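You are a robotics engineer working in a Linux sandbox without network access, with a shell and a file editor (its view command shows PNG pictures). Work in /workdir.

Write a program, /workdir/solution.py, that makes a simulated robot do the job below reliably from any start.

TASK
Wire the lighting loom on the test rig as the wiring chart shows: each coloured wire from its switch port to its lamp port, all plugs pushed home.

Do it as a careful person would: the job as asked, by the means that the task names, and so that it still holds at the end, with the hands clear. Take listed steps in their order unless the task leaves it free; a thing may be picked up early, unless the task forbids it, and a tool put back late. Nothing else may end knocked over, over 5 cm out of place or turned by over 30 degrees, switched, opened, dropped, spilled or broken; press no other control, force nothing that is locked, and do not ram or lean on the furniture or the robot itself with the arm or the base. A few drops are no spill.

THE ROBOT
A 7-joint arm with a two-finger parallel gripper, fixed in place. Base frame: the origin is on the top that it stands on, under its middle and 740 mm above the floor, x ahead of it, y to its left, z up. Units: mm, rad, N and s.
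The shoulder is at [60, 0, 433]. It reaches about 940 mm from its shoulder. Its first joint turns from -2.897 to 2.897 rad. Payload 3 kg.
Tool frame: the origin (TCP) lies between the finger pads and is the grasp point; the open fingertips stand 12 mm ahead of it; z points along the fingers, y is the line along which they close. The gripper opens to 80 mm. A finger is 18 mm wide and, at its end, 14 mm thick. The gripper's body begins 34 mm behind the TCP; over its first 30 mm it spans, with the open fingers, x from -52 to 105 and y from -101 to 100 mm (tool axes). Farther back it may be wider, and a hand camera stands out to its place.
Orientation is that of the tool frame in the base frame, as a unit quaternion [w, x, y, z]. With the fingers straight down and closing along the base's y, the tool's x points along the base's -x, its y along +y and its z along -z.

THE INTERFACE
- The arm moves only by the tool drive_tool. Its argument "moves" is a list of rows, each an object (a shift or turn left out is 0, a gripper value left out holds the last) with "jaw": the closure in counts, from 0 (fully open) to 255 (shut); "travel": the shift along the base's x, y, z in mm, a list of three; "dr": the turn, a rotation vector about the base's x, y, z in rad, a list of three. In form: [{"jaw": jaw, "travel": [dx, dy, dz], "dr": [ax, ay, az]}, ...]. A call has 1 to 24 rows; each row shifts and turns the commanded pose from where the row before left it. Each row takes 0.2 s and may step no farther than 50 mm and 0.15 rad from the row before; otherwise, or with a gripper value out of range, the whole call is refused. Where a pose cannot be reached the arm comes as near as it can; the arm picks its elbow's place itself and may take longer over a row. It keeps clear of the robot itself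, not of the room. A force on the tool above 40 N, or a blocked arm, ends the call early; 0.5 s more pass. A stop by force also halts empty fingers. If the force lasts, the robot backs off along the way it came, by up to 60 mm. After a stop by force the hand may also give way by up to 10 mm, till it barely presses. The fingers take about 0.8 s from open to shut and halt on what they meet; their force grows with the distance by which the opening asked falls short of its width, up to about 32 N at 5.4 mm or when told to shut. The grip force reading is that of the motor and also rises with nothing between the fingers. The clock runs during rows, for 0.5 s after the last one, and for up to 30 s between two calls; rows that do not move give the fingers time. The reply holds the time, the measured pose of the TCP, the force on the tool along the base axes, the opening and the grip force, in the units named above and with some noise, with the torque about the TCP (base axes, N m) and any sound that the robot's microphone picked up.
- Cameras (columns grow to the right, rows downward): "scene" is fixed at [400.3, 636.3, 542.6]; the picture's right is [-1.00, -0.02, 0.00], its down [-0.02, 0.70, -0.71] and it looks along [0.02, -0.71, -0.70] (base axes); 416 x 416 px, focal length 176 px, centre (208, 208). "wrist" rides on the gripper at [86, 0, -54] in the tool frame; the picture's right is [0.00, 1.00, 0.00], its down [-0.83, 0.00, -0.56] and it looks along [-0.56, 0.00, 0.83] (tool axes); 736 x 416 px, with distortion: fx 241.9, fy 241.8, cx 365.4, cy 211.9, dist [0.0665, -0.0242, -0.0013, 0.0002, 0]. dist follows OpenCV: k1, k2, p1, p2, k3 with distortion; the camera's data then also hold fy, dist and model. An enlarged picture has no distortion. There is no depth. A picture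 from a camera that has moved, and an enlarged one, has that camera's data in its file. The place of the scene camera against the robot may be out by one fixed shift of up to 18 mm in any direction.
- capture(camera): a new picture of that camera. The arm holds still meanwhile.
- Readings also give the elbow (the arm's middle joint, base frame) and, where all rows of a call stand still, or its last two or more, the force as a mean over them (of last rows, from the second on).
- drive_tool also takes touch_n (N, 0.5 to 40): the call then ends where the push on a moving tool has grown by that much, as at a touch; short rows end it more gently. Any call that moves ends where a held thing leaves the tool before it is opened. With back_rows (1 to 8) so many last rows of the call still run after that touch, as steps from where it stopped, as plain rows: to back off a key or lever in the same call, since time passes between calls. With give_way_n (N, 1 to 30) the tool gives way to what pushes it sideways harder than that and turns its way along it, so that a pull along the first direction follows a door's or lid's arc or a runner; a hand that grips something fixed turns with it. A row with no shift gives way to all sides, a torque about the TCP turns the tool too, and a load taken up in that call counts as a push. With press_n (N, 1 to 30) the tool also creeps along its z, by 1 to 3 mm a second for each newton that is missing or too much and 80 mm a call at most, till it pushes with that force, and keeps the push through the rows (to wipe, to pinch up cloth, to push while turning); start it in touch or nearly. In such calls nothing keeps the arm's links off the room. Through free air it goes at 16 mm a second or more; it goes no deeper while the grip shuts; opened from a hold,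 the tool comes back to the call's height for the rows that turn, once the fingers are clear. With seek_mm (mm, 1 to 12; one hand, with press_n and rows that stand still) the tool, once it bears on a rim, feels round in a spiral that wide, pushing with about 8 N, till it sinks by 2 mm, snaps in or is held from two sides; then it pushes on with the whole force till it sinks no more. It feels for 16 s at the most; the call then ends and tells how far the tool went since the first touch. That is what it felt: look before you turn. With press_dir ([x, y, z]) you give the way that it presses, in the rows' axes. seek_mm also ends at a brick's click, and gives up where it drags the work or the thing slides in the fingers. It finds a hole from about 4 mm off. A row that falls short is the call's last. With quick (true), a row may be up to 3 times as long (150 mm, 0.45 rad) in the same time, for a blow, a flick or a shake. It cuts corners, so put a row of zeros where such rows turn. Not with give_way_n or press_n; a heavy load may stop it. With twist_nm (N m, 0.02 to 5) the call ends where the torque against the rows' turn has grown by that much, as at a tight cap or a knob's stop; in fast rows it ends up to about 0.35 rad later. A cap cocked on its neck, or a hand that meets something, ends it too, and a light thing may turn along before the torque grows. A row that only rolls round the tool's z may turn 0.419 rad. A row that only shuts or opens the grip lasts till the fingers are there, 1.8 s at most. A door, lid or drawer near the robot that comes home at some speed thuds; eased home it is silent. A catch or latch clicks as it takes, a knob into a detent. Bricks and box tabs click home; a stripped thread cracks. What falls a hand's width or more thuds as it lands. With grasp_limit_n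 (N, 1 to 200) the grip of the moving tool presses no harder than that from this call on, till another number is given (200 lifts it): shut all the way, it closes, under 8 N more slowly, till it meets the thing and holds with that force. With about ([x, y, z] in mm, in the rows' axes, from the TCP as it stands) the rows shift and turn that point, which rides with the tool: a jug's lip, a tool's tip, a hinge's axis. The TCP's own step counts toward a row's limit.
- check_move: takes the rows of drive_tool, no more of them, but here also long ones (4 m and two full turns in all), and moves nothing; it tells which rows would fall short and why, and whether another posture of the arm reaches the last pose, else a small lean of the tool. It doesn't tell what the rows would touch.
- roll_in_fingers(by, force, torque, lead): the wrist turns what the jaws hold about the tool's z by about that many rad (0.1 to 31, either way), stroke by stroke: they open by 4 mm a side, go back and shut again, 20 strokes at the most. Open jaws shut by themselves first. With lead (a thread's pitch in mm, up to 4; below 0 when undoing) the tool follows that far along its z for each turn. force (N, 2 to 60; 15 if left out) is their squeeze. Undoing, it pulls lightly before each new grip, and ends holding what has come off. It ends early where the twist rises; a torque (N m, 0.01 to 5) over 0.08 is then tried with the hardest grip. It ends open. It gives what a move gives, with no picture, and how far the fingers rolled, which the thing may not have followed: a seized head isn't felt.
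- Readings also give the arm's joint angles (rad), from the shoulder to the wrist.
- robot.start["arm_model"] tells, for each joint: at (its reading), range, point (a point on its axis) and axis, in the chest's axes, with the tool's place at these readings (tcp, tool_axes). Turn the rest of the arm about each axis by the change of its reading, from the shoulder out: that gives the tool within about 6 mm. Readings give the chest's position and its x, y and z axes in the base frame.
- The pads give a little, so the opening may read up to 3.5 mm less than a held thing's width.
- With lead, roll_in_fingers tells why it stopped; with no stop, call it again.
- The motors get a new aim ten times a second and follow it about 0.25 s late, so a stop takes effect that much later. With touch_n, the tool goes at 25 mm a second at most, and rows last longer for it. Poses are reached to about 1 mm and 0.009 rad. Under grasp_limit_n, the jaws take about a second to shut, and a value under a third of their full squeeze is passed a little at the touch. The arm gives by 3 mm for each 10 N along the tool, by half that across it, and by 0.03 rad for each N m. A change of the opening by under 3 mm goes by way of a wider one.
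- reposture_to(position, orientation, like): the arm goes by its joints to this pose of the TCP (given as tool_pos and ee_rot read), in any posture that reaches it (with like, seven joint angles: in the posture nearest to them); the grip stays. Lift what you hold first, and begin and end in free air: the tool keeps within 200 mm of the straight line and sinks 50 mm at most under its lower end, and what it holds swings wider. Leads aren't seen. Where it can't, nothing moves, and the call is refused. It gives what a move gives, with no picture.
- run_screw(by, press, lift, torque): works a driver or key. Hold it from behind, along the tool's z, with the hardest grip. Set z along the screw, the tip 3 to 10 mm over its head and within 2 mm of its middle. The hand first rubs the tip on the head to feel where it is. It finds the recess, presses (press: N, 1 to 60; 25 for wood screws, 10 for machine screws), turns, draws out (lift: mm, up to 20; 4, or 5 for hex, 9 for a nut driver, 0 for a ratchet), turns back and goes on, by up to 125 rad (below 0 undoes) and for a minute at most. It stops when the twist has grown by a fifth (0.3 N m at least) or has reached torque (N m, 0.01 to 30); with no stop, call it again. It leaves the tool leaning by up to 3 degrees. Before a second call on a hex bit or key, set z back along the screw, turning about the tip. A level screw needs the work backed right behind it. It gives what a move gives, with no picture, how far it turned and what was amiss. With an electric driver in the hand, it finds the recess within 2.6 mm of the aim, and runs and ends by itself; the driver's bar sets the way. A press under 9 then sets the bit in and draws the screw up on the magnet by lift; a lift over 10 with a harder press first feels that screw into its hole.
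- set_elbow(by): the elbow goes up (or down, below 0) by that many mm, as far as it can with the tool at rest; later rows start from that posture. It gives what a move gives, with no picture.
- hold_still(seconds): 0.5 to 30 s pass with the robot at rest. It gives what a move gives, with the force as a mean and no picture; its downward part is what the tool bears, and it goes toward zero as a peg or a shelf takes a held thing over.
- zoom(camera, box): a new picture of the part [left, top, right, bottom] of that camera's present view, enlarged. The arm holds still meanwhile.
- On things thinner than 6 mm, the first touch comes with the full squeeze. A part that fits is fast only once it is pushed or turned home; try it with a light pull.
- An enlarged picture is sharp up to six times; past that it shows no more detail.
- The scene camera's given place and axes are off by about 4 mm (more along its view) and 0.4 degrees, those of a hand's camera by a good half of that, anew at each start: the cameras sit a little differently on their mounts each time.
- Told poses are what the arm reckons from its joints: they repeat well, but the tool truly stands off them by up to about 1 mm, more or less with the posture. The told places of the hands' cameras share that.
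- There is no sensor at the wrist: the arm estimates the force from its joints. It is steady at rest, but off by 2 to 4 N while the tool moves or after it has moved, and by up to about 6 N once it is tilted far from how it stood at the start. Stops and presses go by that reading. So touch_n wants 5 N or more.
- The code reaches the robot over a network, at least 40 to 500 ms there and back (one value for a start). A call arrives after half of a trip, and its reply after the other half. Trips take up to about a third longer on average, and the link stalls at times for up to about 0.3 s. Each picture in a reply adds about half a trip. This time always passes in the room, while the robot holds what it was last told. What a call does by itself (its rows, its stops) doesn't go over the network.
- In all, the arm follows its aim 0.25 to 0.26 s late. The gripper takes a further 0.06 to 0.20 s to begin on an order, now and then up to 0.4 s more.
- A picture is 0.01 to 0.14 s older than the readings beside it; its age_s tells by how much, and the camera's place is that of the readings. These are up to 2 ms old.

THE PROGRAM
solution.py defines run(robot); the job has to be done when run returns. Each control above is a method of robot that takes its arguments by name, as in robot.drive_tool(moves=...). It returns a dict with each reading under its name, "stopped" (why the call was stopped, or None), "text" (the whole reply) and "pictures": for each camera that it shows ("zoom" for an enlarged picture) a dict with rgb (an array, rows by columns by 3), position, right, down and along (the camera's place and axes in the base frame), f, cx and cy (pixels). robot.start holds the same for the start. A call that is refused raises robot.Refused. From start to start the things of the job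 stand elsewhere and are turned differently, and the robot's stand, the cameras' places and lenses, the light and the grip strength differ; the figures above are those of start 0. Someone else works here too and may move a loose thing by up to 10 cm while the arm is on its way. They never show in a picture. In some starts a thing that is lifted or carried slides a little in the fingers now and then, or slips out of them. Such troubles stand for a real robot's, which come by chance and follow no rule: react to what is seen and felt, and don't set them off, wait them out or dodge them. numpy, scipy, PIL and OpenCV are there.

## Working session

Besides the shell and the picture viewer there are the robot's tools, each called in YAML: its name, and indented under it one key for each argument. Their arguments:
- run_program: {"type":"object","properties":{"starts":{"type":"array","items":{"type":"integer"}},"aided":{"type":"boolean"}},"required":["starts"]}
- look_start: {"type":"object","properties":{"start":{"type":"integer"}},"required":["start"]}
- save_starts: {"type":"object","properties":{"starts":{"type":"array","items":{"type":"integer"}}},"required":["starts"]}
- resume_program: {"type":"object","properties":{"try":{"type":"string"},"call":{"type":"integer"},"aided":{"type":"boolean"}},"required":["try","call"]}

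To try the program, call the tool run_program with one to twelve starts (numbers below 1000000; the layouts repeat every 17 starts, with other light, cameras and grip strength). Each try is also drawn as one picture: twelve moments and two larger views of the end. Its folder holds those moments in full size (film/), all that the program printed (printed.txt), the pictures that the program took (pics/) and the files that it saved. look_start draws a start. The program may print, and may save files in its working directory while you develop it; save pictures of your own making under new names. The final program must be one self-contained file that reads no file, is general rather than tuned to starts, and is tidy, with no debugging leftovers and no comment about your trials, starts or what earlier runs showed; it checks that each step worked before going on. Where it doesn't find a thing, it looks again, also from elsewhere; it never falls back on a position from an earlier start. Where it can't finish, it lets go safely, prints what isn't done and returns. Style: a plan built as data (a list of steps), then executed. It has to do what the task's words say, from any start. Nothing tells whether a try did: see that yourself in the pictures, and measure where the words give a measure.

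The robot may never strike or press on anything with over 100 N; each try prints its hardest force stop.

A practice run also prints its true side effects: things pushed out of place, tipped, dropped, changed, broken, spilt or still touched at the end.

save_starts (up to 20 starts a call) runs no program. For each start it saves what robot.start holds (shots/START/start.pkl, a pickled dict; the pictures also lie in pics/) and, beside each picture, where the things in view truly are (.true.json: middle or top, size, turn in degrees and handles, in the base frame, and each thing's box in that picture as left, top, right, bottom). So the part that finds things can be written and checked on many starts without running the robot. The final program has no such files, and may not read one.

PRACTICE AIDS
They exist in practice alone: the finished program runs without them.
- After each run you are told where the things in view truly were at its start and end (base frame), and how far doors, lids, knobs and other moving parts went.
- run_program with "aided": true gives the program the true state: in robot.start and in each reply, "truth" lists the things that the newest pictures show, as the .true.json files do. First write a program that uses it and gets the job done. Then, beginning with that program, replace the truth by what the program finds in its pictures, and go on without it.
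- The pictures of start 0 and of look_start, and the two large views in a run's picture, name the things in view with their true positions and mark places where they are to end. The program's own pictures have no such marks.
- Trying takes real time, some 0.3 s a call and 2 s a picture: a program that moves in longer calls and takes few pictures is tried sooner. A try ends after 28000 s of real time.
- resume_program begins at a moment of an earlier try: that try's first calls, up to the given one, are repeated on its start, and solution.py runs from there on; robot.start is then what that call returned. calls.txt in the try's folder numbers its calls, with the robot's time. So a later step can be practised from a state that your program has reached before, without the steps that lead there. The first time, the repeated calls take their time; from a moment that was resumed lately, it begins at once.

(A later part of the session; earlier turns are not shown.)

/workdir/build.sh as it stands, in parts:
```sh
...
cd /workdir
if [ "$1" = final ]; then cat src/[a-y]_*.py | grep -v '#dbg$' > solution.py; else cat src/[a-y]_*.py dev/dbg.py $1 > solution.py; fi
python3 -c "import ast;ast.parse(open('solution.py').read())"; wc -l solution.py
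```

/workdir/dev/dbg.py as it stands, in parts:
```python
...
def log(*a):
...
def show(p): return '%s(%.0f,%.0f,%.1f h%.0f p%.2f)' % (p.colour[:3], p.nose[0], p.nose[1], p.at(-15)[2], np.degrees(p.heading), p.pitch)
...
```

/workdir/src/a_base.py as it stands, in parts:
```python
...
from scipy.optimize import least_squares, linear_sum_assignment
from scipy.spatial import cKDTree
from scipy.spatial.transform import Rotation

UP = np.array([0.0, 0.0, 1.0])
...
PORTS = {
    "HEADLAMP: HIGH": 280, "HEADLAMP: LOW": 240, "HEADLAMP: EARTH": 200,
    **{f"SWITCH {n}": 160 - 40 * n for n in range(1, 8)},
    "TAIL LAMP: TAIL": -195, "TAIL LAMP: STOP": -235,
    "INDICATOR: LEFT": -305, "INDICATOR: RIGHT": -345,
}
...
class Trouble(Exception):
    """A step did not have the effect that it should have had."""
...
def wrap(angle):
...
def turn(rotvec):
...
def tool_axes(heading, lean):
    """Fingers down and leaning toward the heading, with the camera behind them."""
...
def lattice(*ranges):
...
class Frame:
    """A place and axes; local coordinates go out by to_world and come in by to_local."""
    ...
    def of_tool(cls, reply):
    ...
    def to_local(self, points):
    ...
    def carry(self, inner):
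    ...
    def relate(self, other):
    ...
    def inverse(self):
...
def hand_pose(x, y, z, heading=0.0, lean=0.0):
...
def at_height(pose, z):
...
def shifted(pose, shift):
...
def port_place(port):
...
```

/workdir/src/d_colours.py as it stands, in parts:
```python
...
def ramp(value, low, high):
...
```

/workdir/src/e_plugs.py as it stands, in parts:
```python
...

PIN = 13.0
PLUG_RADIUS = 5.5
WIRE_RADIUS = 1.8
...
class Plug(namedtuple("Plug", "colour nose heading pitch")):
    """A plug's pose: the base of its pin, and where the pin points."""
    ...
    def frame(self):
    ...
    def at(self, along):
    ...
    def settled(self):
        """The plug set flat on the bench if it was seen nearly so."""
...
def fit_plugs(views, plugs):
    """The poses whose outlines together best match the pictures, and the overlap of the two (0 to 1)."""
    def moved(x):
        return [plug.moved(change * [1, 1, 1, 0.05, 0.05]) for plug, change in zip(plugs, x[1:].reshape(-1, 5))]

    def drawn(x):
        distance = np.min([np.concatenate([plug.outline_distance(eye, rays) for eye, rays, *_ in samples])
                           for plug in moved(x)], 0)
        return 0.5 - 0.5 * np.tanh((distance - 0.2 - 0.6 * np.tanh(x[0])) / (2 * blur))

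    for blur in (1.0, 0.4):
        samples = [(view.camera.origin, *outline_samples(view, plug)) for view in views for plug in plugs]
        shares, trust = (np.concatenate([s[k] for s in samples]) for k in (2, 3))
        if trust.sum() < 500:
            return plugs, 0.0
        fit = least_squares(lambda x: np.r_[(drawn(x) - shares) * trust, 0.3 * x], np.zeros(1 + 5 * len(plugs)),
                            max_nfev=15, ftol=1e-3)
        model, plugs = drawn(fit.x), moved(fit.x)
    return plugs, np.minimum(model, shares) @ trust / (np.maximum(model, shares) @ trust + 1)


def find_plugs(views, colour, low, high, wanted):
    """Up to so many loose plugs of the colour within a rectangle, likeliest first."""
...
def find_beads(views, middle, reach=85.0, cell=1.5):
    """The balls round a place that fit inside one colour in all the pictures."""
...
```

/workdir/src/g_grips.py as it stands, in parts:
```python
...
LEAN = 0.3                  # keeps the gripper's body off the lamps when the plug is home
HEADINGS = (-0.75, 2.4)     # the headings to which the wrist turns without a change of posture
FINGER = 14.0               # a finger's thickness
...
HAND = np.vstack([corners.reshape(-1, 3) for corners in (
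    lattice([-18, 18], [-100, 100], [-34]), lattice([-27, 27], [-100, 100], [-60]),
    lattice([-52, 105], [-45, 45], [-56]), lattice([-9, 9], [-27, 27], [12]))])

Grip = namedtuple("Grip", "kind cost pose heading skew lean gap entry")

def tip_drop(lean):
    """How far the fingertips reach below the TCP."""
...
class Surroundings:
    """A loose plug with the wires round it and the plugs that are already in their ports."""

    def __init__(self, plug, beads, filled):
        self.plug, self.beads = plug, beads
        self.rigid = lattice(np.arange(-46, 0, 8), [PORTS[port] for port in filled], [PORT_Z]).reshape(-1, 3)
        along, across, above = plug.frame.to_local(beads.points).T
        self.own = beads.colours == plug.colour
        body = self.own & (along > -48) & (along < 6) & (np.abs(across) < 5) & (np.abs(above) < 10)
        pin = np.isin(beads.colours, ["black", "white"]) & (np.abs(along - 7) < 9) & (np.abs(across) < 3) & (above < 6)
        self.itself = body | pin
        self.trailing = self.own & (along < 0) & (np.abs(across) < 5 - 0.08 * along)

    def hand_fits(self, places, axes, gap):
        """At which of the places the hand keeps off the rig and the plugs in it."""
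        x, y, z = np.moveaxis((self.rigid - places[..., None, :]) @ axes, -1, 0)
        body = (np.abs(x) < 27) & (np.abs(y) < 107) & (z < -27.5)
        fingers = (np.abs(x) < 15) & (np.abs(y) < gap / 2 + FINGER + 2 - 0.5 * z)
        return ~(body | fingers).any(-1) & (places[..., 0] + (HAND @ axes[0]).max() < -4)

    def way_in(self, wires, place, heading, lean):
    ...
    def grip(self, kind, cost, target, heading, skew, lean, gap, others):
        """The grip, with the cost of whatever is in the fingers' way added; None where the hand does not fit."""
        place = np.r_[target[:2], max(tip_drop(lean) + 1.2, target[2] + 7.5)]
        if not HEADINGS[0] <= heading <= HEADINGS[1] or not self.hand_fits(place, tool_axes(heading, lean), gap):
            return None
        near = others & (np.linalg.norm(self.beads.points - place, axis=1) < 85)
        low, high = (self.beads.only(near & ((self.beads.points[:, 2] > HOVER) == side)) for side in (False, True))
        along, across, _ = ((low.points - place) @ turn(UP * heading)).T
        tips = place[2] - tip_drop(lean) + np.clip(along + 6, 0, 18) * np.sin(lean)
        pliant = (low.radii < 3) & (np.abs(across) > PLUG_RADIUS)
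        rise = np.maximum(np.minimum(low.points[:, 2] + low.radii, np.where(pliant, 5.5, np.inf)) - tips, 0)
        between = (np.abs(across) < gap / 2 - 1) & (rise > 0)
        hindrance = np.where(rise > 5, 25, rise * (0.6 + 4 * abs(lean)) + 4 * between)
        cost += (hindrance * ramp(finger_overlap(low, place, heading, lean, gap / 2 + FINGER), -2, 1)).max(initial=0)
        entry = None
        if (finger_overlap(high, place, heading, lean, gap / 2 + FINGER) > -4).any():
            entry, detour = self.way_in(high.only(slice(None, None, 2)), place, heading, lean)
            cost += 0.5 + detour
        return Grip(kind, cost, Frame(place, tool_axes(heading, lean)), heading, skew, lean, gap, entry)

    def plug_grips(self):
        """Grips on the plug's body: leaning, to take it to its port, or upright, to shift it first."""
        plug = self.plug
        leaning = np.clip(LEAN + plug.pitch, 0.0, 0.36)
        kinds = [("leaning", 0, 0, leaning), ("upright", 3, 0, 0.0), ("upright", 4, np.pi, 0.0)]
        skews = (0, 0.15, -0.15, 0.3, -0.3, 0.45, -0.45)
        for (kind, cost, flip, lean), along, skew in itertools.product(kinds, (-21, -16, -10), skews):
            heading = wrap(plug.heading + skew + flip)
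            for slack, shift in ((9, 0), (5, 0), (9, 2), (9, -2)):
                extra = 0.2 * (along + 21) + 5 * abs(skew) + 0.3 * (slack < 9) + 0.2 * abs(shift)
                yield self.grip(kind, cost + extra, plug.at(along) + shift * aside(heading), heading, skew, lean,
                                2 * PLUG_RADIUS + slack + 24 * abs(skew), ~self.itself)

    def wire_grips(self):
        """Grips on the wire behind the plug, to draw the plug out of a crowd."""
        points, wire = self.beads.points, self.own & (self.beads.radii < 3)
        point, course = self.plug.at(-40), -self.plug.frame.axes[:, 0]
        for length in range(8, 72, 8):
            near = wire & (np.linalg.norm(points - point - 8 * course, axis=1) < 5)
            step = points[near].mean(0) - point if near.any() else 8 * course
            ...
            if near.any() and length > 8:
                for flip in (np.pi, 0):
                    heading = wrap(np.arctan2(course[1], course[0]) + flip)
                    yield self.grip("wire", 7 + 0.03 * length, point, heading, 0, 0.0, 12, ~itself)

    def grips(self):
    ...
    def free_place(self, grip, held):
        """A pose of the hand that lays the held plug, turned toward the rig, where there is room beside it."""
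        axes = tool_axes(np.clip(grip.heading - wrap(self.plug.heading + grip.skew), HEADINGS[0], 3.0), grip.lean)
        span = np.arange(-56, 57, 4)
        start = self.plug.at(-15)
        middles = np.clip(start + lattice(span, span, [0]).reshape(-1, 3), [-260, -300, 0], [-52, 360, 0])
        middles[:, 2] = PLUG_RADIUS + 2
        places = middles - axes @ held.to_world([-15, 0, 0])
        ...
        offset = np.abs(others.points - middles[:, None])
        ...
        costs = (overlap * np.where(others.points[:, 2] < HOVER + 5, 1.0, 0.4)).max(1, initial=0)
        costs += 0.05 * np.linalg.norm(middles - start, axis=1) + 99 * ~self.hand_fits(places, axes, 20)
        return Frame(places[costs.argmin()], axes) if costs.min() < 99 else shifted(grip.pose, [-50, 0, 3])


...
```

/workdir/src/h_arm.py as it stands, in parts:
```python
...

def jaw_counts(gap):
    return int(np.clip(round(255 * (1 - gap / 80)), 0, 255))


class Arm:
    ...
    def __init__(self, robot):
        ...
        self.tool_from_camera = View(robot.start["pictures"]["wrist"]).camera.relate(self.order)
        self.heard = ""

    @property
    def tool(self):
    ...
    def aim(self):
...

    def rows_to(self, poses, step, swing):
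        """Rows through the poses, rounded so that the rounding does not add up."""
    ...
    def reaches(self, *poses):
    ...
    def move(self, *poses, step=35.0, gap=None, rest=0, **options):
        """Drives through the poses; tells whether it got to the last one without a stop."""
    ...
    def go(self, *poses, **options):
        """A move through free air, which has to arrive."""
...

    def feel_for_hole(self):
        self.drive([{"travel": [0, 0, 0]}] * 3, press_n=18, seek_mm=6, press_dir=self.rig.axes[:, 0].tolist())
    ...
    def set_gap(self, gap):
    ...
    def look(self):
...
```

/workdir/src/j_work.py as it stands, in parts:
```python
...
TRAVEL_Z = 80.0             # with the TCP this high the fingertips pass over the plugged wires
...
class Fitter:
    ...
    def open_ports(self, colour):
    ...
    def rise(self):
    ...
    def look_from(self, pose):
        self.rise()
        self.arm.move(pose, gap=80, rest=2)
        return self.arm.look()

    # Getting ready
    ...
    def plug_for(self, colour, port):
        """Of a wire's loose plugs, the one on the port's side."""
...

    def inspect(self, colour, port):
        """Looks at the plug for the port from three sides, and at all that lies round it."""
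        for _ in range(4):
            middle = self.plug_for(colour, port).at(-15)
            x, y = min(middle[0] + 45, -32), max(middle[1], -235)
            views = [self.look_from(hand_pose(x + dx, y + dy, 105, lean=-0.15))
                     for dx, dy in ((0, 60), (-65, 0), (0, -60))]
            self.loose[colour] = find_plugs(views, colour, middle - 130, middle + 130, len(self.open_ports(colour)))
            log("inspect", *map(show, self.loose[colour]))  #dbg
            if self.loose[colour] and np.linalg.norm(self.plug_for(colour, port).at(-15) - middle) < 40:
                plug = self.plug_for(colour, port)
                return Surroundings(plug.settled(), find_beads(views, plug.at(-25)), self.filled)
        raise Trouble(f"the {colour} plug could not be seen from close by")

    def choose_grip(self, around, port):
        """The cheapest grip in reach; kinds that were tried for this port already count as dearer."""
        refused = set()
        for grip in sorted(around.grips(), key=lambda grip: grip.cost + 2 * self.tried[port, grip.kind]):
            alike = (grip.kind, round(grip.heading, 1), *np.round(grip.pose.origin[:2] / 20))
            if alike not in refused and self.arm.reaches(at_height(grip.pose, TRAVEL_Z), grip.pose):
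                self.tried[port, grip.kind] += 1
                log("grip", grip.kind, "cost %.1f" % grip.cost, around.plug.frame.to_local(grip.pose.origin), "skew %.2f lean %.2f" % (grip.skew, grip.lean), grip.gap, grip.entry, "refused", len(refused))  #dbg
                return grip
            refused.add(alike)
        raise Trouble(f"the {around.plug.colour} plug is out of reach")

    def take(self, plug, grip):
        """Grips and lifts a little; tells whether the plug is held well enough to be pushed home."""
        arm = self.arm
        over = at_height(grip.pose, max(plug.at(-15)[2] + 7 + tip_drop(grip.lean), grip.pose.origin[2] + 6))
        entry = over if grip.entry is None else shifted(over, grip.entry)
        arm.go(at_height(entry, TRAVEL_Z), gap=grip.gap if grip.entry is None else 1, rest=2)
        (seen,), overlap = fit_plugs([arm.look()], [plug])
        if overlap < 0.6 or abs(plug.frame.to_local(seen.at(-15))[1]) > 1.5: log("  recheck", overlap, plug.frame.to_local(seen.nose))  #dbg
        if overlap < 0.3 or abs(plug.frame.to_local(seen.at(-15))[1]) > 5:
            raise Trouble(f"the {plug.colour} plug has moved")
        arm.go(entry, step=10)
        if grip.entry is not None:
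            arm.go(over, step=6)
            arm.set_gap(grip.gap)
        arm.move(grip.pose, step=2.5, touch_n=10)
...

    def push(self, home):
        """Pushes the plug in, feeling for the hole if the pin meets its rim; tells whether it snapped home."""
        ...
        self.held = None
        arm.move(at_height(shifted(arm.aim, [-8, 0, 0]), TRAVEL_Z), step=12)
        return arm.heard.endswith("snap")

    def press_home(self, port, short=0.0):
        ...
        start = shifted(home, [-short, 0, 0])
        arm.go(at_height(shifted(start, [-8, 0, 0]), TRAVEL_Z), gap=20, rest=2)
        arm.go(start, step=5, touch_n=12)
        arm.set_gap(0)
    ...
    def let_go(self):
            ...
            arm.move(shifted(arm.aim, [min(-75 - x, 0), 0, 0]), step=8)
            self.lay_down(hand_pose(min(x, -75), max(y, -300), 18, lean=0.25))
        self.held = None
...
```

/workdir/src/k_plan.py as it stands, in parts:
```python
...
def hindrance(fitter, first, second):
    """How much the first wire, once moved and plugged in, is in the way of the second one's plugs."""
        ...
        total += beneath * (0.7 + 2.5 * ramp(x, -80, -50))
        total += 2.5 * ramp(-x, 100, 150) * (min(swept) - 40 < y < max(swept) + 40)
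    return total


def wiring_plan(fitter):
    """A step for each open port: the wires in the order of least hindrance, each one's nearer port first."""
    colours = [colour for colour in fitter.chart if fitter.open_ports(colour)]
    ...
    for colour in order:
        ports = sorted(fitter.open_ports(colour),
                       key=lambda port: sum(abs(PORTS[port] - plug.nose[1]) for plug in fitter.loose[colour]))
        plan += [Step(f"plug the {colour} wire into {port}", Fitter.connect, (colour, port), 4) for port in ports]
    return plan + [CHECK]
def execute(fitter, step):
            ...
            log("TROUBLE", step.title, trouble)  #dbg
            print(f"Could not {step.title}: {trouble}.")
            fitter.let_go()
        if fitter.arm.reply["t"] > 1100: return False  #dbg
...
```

View /tmp/a.png

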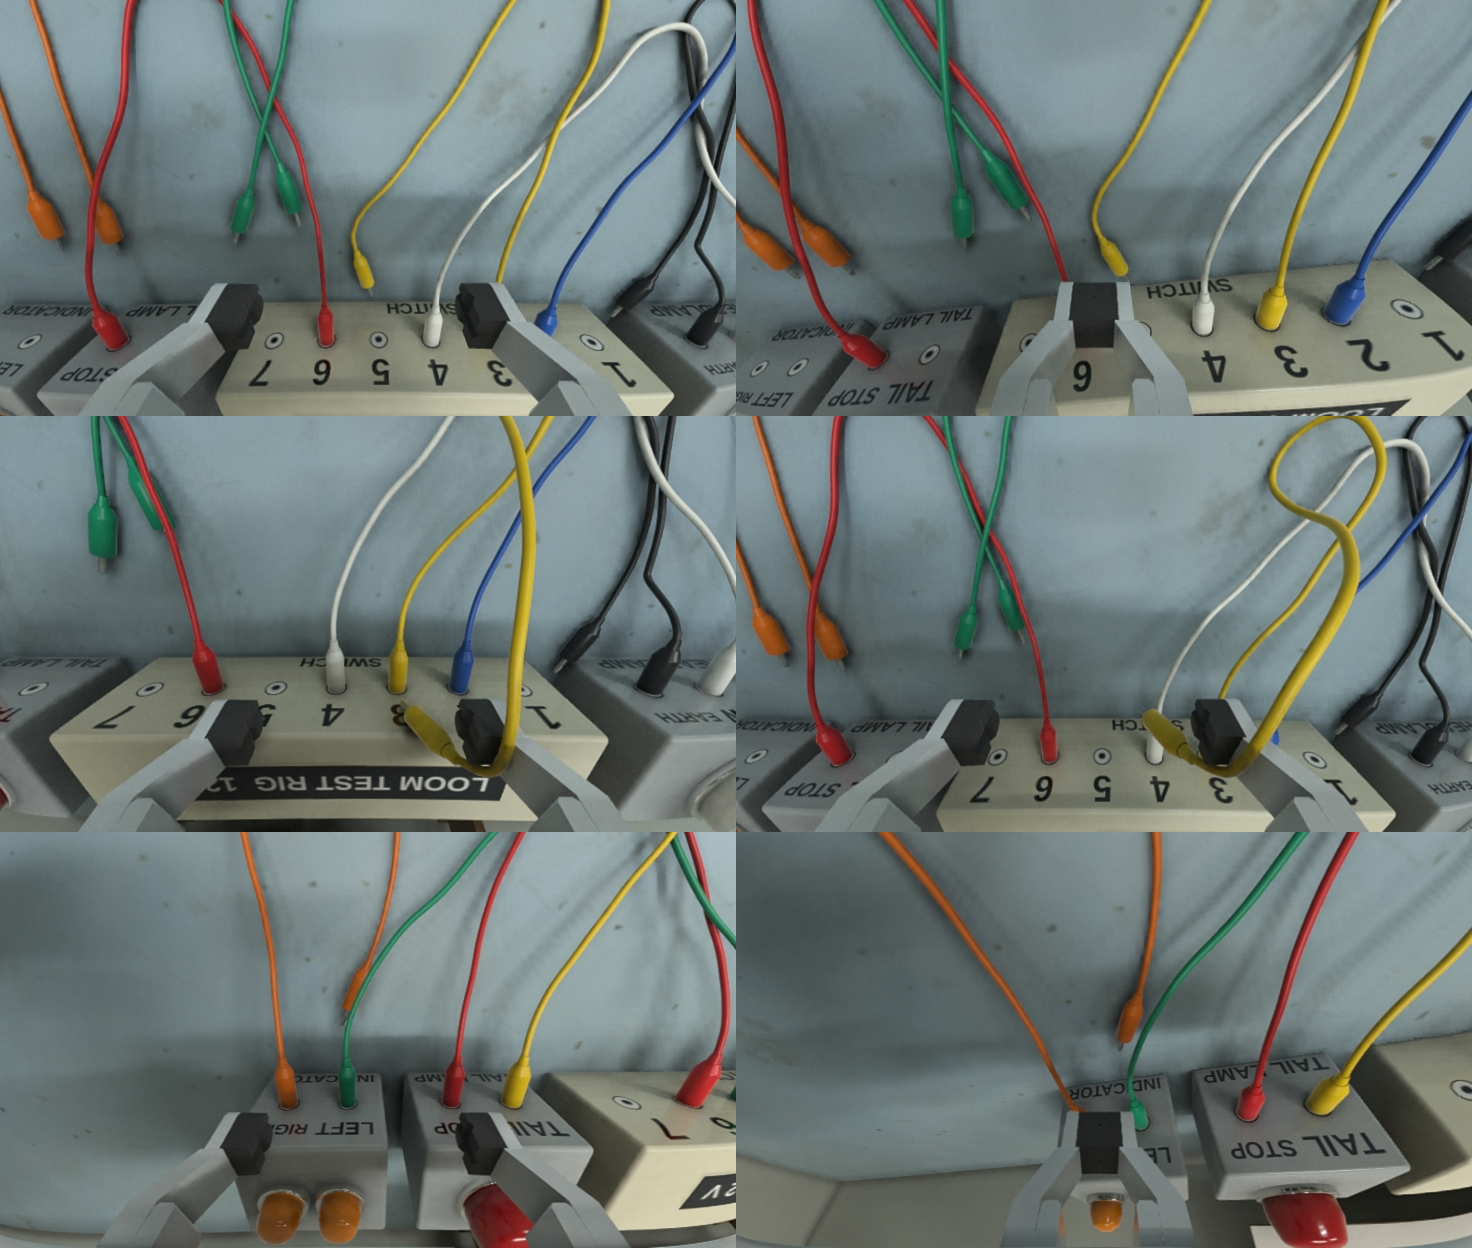

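```bash
cd /workdir && python3 - <<'E'
def sub(p,*pairs):
    s=open(p).read()
    for a,b in pairs:
        assert s.count(a)==1,(p,a,s.count(a))
        s=s.replace(a,b)
    open(p,'w').write(s)
open('dev/ed.py','w').write('''def sub(p,*pairs):
    p='/workdir/src/'+p
    s=open(p).read()
    for a,b in pairs:
        assert s.count(a)==1,(p,a,s.count(a))
        s=s.replace(a,b)
    open(p,'w').write(s)
''')
sub('src/a_base.py',("from scipy.spatial import cKDTree\n",""))
sub('src/e_plugs.py',("            return plugs, 0.0\n","            return plugs, UNSEEN\n"),
 ("PIN = 13.0\n","UNSEEN = -1.0\nPIN = 13.0\n"),
 ("and the overlap of the two (0 to 1).","and their overlap (0 to 1, or UNSEEN)."))
sub('src/h_arm.py',
("""        self.heard = ""

""","""        self.shoulder = np.add(robot.start["chest position"], robot.start["arm_model"]["point"][0])
        self.heard = ""

"""),
("""    def rows_to(self""","""    def overreach(self, pose):
        \"\"\"By how much the wrist would be too far from the shoulder, in mm.\"\"\"
        x, y, z = np.moveaxis(pose.to_local(self.rig.to_local(self.shoulder)), -1, 0)
        return np.hypot(np.hypot(x, y) - WRIST_OFFSET, z + WRIST_HEIGHT) - FULL_STRETCH

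    def rows_to(self"""),
("""def jaw_counts""","""WRIST_OFFSET, WRIST_HEIGHT = 88.0, 207.0     # from the tool's axis and from the TCP
FULL_STRETCH = 712.0


def jaw_counts"""),
("""    def feel_for_hole(self):""","""    def keep_elbow_up(self):
        \"\"\"Keeps the shoulder from turning over, which would swing the elbow out toward the wall.\"\"\"
        _, bend, twist, *_ = self.reply["joint angles"]
        if abs(twist) > 1.3:
            log("  STRAIGHTEN", np.array(self.reply["joint angles"]))  #dbg
            self.move(at_height(self.aim, max(self.aim.origin[2], 150)), hand_pose(-200, -40, 260))
            ready = self.rig.carry(hand_pose(-160, 0, 180))
            bearing = np.arctan2(*(ready.origin - self.shoulder)[1::-1])
            self.reply = self.robot.reposture_to(
                position=ready.origin.tolist(), like=[float(bearing), 0.4, 0, 2.3, 0, 0.5, 1.0],
                orientation=np.roll(Rotation.from_matrix(ready.axes).as_quat(), 1).tolist())
            self.order = Frame.of_tool(self.reply)
        elif abs(twist) > 0.4 and bend < 0.3:
            self.reply = self.robot.set_elbow(by=100)
            self.order = Frame.of_tool(self.reply)

    def feel_for_hole(self):"""))

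sub('src/g_grips.py',
("HEADINGS = (-0.75, 2.4) ","HEADINGS = (-1.1, 2.6)  "),
('Grip = namedtuple("Grip", "kind cost pose heading skew lean gap entry")','Grip = namedtuple("Grip", "around kind cost pose heading skew lean gap entry")'),
("""    def __init__(self, plug, beads, filled):
        self.plug, self.beads = plug, beads
""","""    def __init__(self, plug, beads, filled, arm):
        self.plug, self.beads, self.arm = plug, beads, arm
"""),
("""At which of the places the hand keeps off the rig and the plugs in it.""","""At which of the places the hand is within reach and keeps off the rig and the plugs in it."""),
("""        return ~(body | fingers).any(-1) & (places[..., 0] + (HAND @ axes[0]).max() < -4)
""","""        clear = ~(body | fingers).any(-1) & (places[..., 0] + (HAND @ axes[0]).max() < -4)
        return clear & (self.arm.overreach(Frame(places, axes)) < 0)
"""),
("""        place = np.r_[target[:2], max(tip_drop(lean) + 1.2, target[2] + 7.5)]
""","""        margin, above = (0.3, 2.0) if kind == "wire" else (1.2, 7.5)
        place = np.r_[target[:2], max(tip_drop(lean) + margin, target[2] + above)]
"""),
("return Grip(kind, cost,","return Grip(self, kind, cost,"),
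("""        kinds = [("leaning", 0, 0, leaning), ("upright", 3, 0, 0.0), ("upright", 4, np.pi, 0.0)]
        skews = (0, 0.15, -0.15, 0.3, -0.3, 0.45, -0.45)
""","""        kinds = [("leaning", 0, 0, leaning), ("upright", 3, 0, 0.0), ("upright", 4, np.pi, 0.0),
                 ("upright", 5, 0, -0.5)]
        skews = (0, 0.15, -0.15, 0.3, -0.3, 0.45, -0.45, 0.7, -0.7)
"""),
("""                for flip in (np.pi, 0):
                    heading = wrap(np.arctan2(course[1], course[0]) + flip)
                    yield self.grip("wire", 7 + 0.03 * length, point, heading, 0, 0.0, 12, ~itself)
""","""                for flip, lean in itertools.product((np.pi, 0), (0.0, 0.35, -0.5)):
                    heading = wrap(np.arctan2(course[1], course[0]) + flip)
                    yield self.grip("wire", 7 + 0.03 * length + 8 * abs(lean), point, heading, 0, lean, 12, ~itself)
"""),
("""        axes = tool_axes(np.clip(grip.heading - wrap(self.plug.heading + grip.skew), HEADINGS[0], 3.0), grip.lean)
        span = np.arange(-56, 57, 4)
        start = self.plug.at(-15)
        middles = np.clip(start + lattice(span, span, [0]).reshape(-1, 3), [-260, -300, 0], [-52, 360, 0])
""","""        axes = tool_axes(np.clip(grip.heading - wrap(self.plug.heading + grip.skew), -0.6, 2.9), grip.lean)
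        span = np.arange(-72, 73, 4)
        start = self.plug.at(-15)
        middles = np.clip(start + lattice(span, span, [0]).reshape(-1, 3), [-260, -280, 0], [-70, 300, 0])
"""),
("""        costs += 0.05 * np.linalg.norm(middles - start, axis=1) + 99 * ~self.hand_fits(places, axes, 20)
""","""        fits = self.hand_fits(places, axes, 20) & self.hand_fits(middles + [0, 10, 8], tool_axes(0, LEAN), 20)
        costs += 0.07 * np.linalg.norm(middles - start, axis=1) + 99 * ~fits
"""))

s=open('src/j_work.py').read()
a=s.index("    def inspect(self"); b=s.index("    def push(self")
s=s[:a]+'''    def inspect(self, colour, port):
        """Looks from three sides at the plug for the port; gives the grips on it, and on its twin if that is close."""
        for _ in range(4):
            middle = self.plug_for(colour, port).at(-15)
            centre = hand_pose(min(middle[0] + 45, -32), max(middle[1], -235), 105, lean=-0.15)
            centre.origin[1] -= max(self.arm.overreach(centre) + 65, 0)
            views = [self.look_from(shifted(centre, shift)) for shift in ([0, -60, 0], [-65, 0, 0], [0, 60, 0])]
            self.loose[colour] = find_plugs(views, colour, middle - 130, middle + 130, len(self.open_ports(colour)))
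            log("inspect", *map(show, self.loose[colour]))  #dbg
            if self.loose[colour] and np.linalg.norm((seen := self.plug_for(colour, port).at(-15)) - middle) < 40:
                beads = find_beads(views, self.plug_for(colour, port).at(-35))
                return [grip for plug in self.loose[colour] if np.linalg.norm(plug.at(-15) - seen) < 28
                        for grip in Surroundings(plug.settled(), beads, self.filled, self.arm).grips()]
        raise Trouble(f"the {colour} plug could not be seen from close by")

    def choose_grip(self, grips, port):
        """The cheapest grip in reach; kinds that were tried for this port already count as dearer."""
        refused = set()
        for grip in sorted(grips, key=lambda grip: grip.cost + 2 * self.tried[port, grip.kind]):
            alike = (round(grip.lean, 1), round(grip.heading, 1), *np.round(grip.pose.origin[:2] / 12))
            entry = shifted(grip.pose, 10 * UP + (0 if grip.entry is None else grip.entry))
            if alike not in refused and self.arm.reaches(at_height(entry, TRAVEL_Z), entry, grip.pose):
                self.tried[port, grip.kind] += 1
                log("grip", grip.kind, "cost %.1f" % grip.cost, grip.around.plug.frame.to_local(grip.pose.origin), "skew %.2f lean %.2f" % (grip.skew, grip.lean), grip.gap, grip.entry, "refused", len(refused))  #dbg
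                return grip
            refused.add(alike)
        raise Trouble("the plug is out of reach")

    def hover(self, grip):
        """Brings the fingers just over the plug; gives the grip as corrected by a last look, and the way out."""
        arm, plug = self.arm, grip.around.plug
        over = at_height(grip.pose, max(plug.at(-15)[2] + 7 + tip_drop(grip.lean), grip.pose.origin[2] + 6))
        entry = over if grip.entry is None else shifted(over, grip.entry)
        arm.go(at_height(entry, TRAVEL_Z), gap=grip.gap if grip.entry is None else 1, rest=2)
        arm.go(entry, step=10, rest=2)
        if grip.entry is not None:
            arm.go(over, step=6)
            arm.set_gap(grip.gap)
        (seen,), overlap = fit_plugs([arm.look()], [plug])
        side = grip.pose.axes[:, 1]
        slip = (seen.at(-18) - plug.at(-18)) @ side
        if overlap < 0.7 or abs(slip) > 1.5: log("  recheck", overlap, slip)  #dbg
        if UNSEEN < overlap < 0.3 or overlap > 0.6 and abs(slip) > 10:
            raise Trouble(f"the {plug.colour} plug has moved")
        correction = side * slip * (overlap > 0.6 and grip.kind != "wire")
        if np.linalg.norm(correction) > 1:
            arm.go(shifted(over, correction), step=4)
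        return shifted(grip.pose, correction), [shifted(over, 3 * UP), shifted(entry, 3 * UP)]

    def take(self, grip):
        """Grips and lifts a little; tells whether the plug is held well enough to be pushed home."""
        arm, plug = self.arm, grip.around.plug
        pose, way_out = self.hover(grip)
        if arm.move(at_height(pose, max(pose.origin[2], tip_drop(grip.lean) + 1.2)), step=2.5, touch_n=10):
            if grip.kind == "wire":
                arm.move(pose, step=0.5, touch_n=6)
        short = arm.tool.origin[2] - pose.origin[2]
        if short > 5:
            raise Trouble("a finger came down on something")
        arm.set_gap(0.4 if grip.kind == "wire" else 0)
        log("  shut", arm.opening, arm.tool.origin - pose.origin, arm.force)  #dbg
        if arm.opening < 1:
            raise Trouble(f"the fingers missed the {plug.colour} plug")
        along = plug.frame.to_local(arm.tool.origin)[0]
        squared = plug._replace(nose=plug.at(along), heading=plug.heading + grip.skew)
        self.held = arm.tool.relate(squared._replace(nose=squared.at(-along)).frame)
        if grip.kind != "wire":
            self.held.origin[1] = 0
        arm.go(*way_out, step=8)
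        return grip.kind == "leaning" and short < 3 and 9.3 < arm.opening < 11.2

    def lay_down(self, pose):
        arm = self.arm
        arm.move(at_height(pose, max(arm.aim.origin[2], pose.origin[2] + 16)), shifted(pose, 12 * UP), step=10, rest=2)
        arm.move(pose, step=2, touch_n=7)
        arm.set_gap(max(arm.opening + 8, 14))
        self.held = None
        self.rise()

    def fetch(self, colour, port):
        """Gets the plug into the fingers, first moving it to a free place if it lies in a crowd."""
        for _ in range(4):
            grip = self.choose_grip(self.inspect(colour, port), port)
            ready = self.take(grip)
            self.loose[colour] = [plug for plug in self.loose[colour]
                                  if np.linalg.norm((plug.nose - grip.around.plug.nose)[:2]) > 1]
            if ready:
                return
            pose = grip.around.free_place(grip, self.held)
            self.loose[colour].append(Plug(colour, pose.carry(self.held).origin, 0.0, 0.0))
            log("  RELOCATE", show(self.loose[colour][-1]))  #dbg
            self.lay_down(pose)
        raise Trouble(f"no good grip was had on the {colour} plug")

    # Plugging it in

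    def home_pose(self, port, held):
        """The hand's pose with the plug home, rolled about the pin where the port is very far or very near."""
        for roll in (*np.arange(0, 0.46, 0.05), -0.15, -0.3, -0.45) if PORTS[port] > 0 else (0, -0.15, -0.3, -0.45):
            home = Frame(port_place(port), turn([roll, 0, 0])).carry(held.inverse())
            front, beyond = shifted(home, [-42, -4, -3]), shifted(home, [6, -4, 0])
            if self.arm.overreach(beyond) < -12 + 15 * roll and self.arm.reaches(at_height(front, TRAVEL_Z), front, beyond):
                if roll: log("  roll", roll)  #dbg
                return home
        raise Trouble(f"{port} is out of reach")

'''+s[b:]
open('src/j_work.py','w').write(s)
sub('src/j_work.py',
("(*np.arange(0, 0.46, 0.05), -0.15, -0.3, -0.45) if PORTS[port] > 0 else (0, -0.15, -0.3, -0.45):","np.arange(0, 0.46, 0.05) if PORTS[port] > 0 else np.arange(0, -0.46, -0.15):"),
("""        self.rise()
        self.arm.move(pose, gap=80, rest=2)
""","""        self.rise()
        self.arm.keep_elbow_up()
        self.arm.move(shifted(pose, [0, -1.2 * max(self.arm.overreach(pose), 0), 0]), gap=80, rest=2)
"""),
("""        arm.move(at_height(shifted(arm.aim, [-8, 0, 0]), TRAVEL_Z), step=12)
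""","""        arm.move(shifted(arm.aim, -34 * arm.aim.axes[:, 2]), step=12)
"""),
("""        arm.go(at_height(shifted(start, [-8, 0, 0]), TRAVEL_Z), gap=20, rest=2)
""","""        arm.go(shifted(start, -37 * start.axes[:, 2]), gap=20, rest=2)
"""),
("max(y, -300), 18, lean=0.25","np.clip(y, -270, 200), 18, lean=0.25"))
sub('src/k_plan.py',
("""        total += 2.5 * ramp(-x, 100, 150) * (min(swept) - 40 < y < max(swept) + 40)
    return total
""","""        total += (2.5 * ramp(-x, 100, 150) + 1.5 * ramp(x, -70, -45)) * (min(swept) - 40 < y < max(swept) + 40)
    return total


def awkwardness(fitter, colour, port):
    \"\"\"Low for the end to do first: the one with a short way, close to the rig and within easy reach.\"\"\"
    if not fitter.loose[colour]:
        return 0.0
    plug = fitter.plug_for(colour, port)
    too_far = fitter.arm.overreach(hand_pose(*plug.at(-21)[:2], 15, plug.heading + 0.45, LEAN)) > 0
    return abs(PORTS[port] - plug.nose[1]) - 300 * ramp(plug.nose[0], -55, -25) + 1000 * too_far
"""),
("""the wires in the order of least hindrance, each one's nearer port first.""","""the wires in the order of least hindrance."""),
("""        ports = sorted(fitter.open_ports(colour),
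                       key=lambda port: sum(abs(PORTS[port] - plug.nose[1]) for plug in fitter.loose[colour]))
""","""        ports = sorted(fitter.open_ports(colour), key=lambda port: awkwardness(fitter, colour, port))
"""),
("""            print(f"Could not {step.title}: {trouble}.")
""","""            if 0:  #dbg
             print(f"Could not {step.title}: {trouble}.")
"""))
s=open('src/k_plan.py').read().replace("""            if 0:  #dbg
             print(""","            print(")
open('src/k_plan.py','w').write(s)
open('dev/dbg.py','a').write('''_print = print
def print(*a, **k):
    if k or not str(a[0]).startswith('Could not'): _print(*a, **k)
''')
E
cat > dev/lg.sh <<'E'
#!/bin/bash
# brief log: only what is unusual
python3 - "$@" <<'P'
import sys,re,glob
run=int(sys.argv[1])
for d in sorted(glob.glob('/workdir/runs/%03d_start*'%run),key=lambda d:int(d.split('start')[1])):
    if len(sys.argv)>2 and d.split('start')[1] not in sys.argv[2:]: continue
    print('#####',d.split('/')[-1])
    L=[re.sub(r'\[ ','[',re.sub(r' +',' ',l.rstrip()))[:150] for l in open(d+'/log.txt')]
    blocks=[[]]; checks=[]
    for l in L:
        if '] check ' in l:
            checks.append(l); continue
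        if '=====' in l: blocks.append([])
        blocks[-1].append(l)
    print('order',' '.join(b[0].split()[2][:3] for b in blocks[1:]))
    for l in blocks[0]:
        if re.search('TROUBLE|!|STRAI',l) or ('survey' in l and l.count('(')!=2): print(l)
    for b in blocks[1:]:
        odd=[l for l in b if re.search(r'TROUBLE|RELOC|STRAI|survey|FORCE|pop|thud|pushed \[|SLID|!(?! (None|TOUCH\d+) snap)',l)]
        if odd:
            for l in b:
                if not re.search(r'! None snap|port \[',l): print(l.replace('plug the ','').replace('wire into ',''))
        else:
            for l in b:
                m=re.search(r'cost ([\d.]+)',l)
                if 'recheck' in l or 'port None' in l or (m and float(m[1])>6): print(b[0].split()[2],l)
    ov=[float(re.search(r'(-?[\d.]+) \[',l[6:])[1]) for l in checks]; dx=[float(l.split('[')[2].split()[0]) for l in checks]
    if checks: print('checks',len(checks),'overlap min',min(ov),'dx',min(dx),max(dx))
    for l,o,x in zip(checks,ov,dx):
        if o<0.6 or abs(x)>2: print(l)
P
E
chmod +x dev/lg.sh; ./build.sh; dev/lg.sh 12 0 | tail -12
```

```text
1314 solution.py
[192] inspect blu(-37,276,5.8 h19 p-0.08) blu(-51,316,5.5 h20 p-0.09)
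[192] TROUBLE blue SWITCH 2 the blue plug is out of reach
[192] ===== blue SWITCH 2 894.7 [2.7 -1.6 -1.9 1.3 -1.3 1.3 1.6]
[195] inspect blu(-37,276,5.1 h19 p-0.05) blu(-50,317,4.5 h20 p-0.09)
[195] TROUBLE blue SWITCH 2 the blue plug is out of reach
checks 36 overlap min 0.55 dx -0.8 7.0
[140] check HEADLAMP: EARTH 0.63 [4.7 -0.8 -2. ]
[140] check SWITCH 1 0.55 [1.4 0. 1.4]
[171] check HEADLAMP: EARTH 0.62 [7. -1.7 -1.9]
[171] check SWITCH 1 0.57 [1.5 0.1 0.7]
[202] check HEADLAMP: EARTH 0.62 [6.4 -1.5 -1.7]
[202] check SWITCH 1 0.57 [1.7 0.1 1. ]
```

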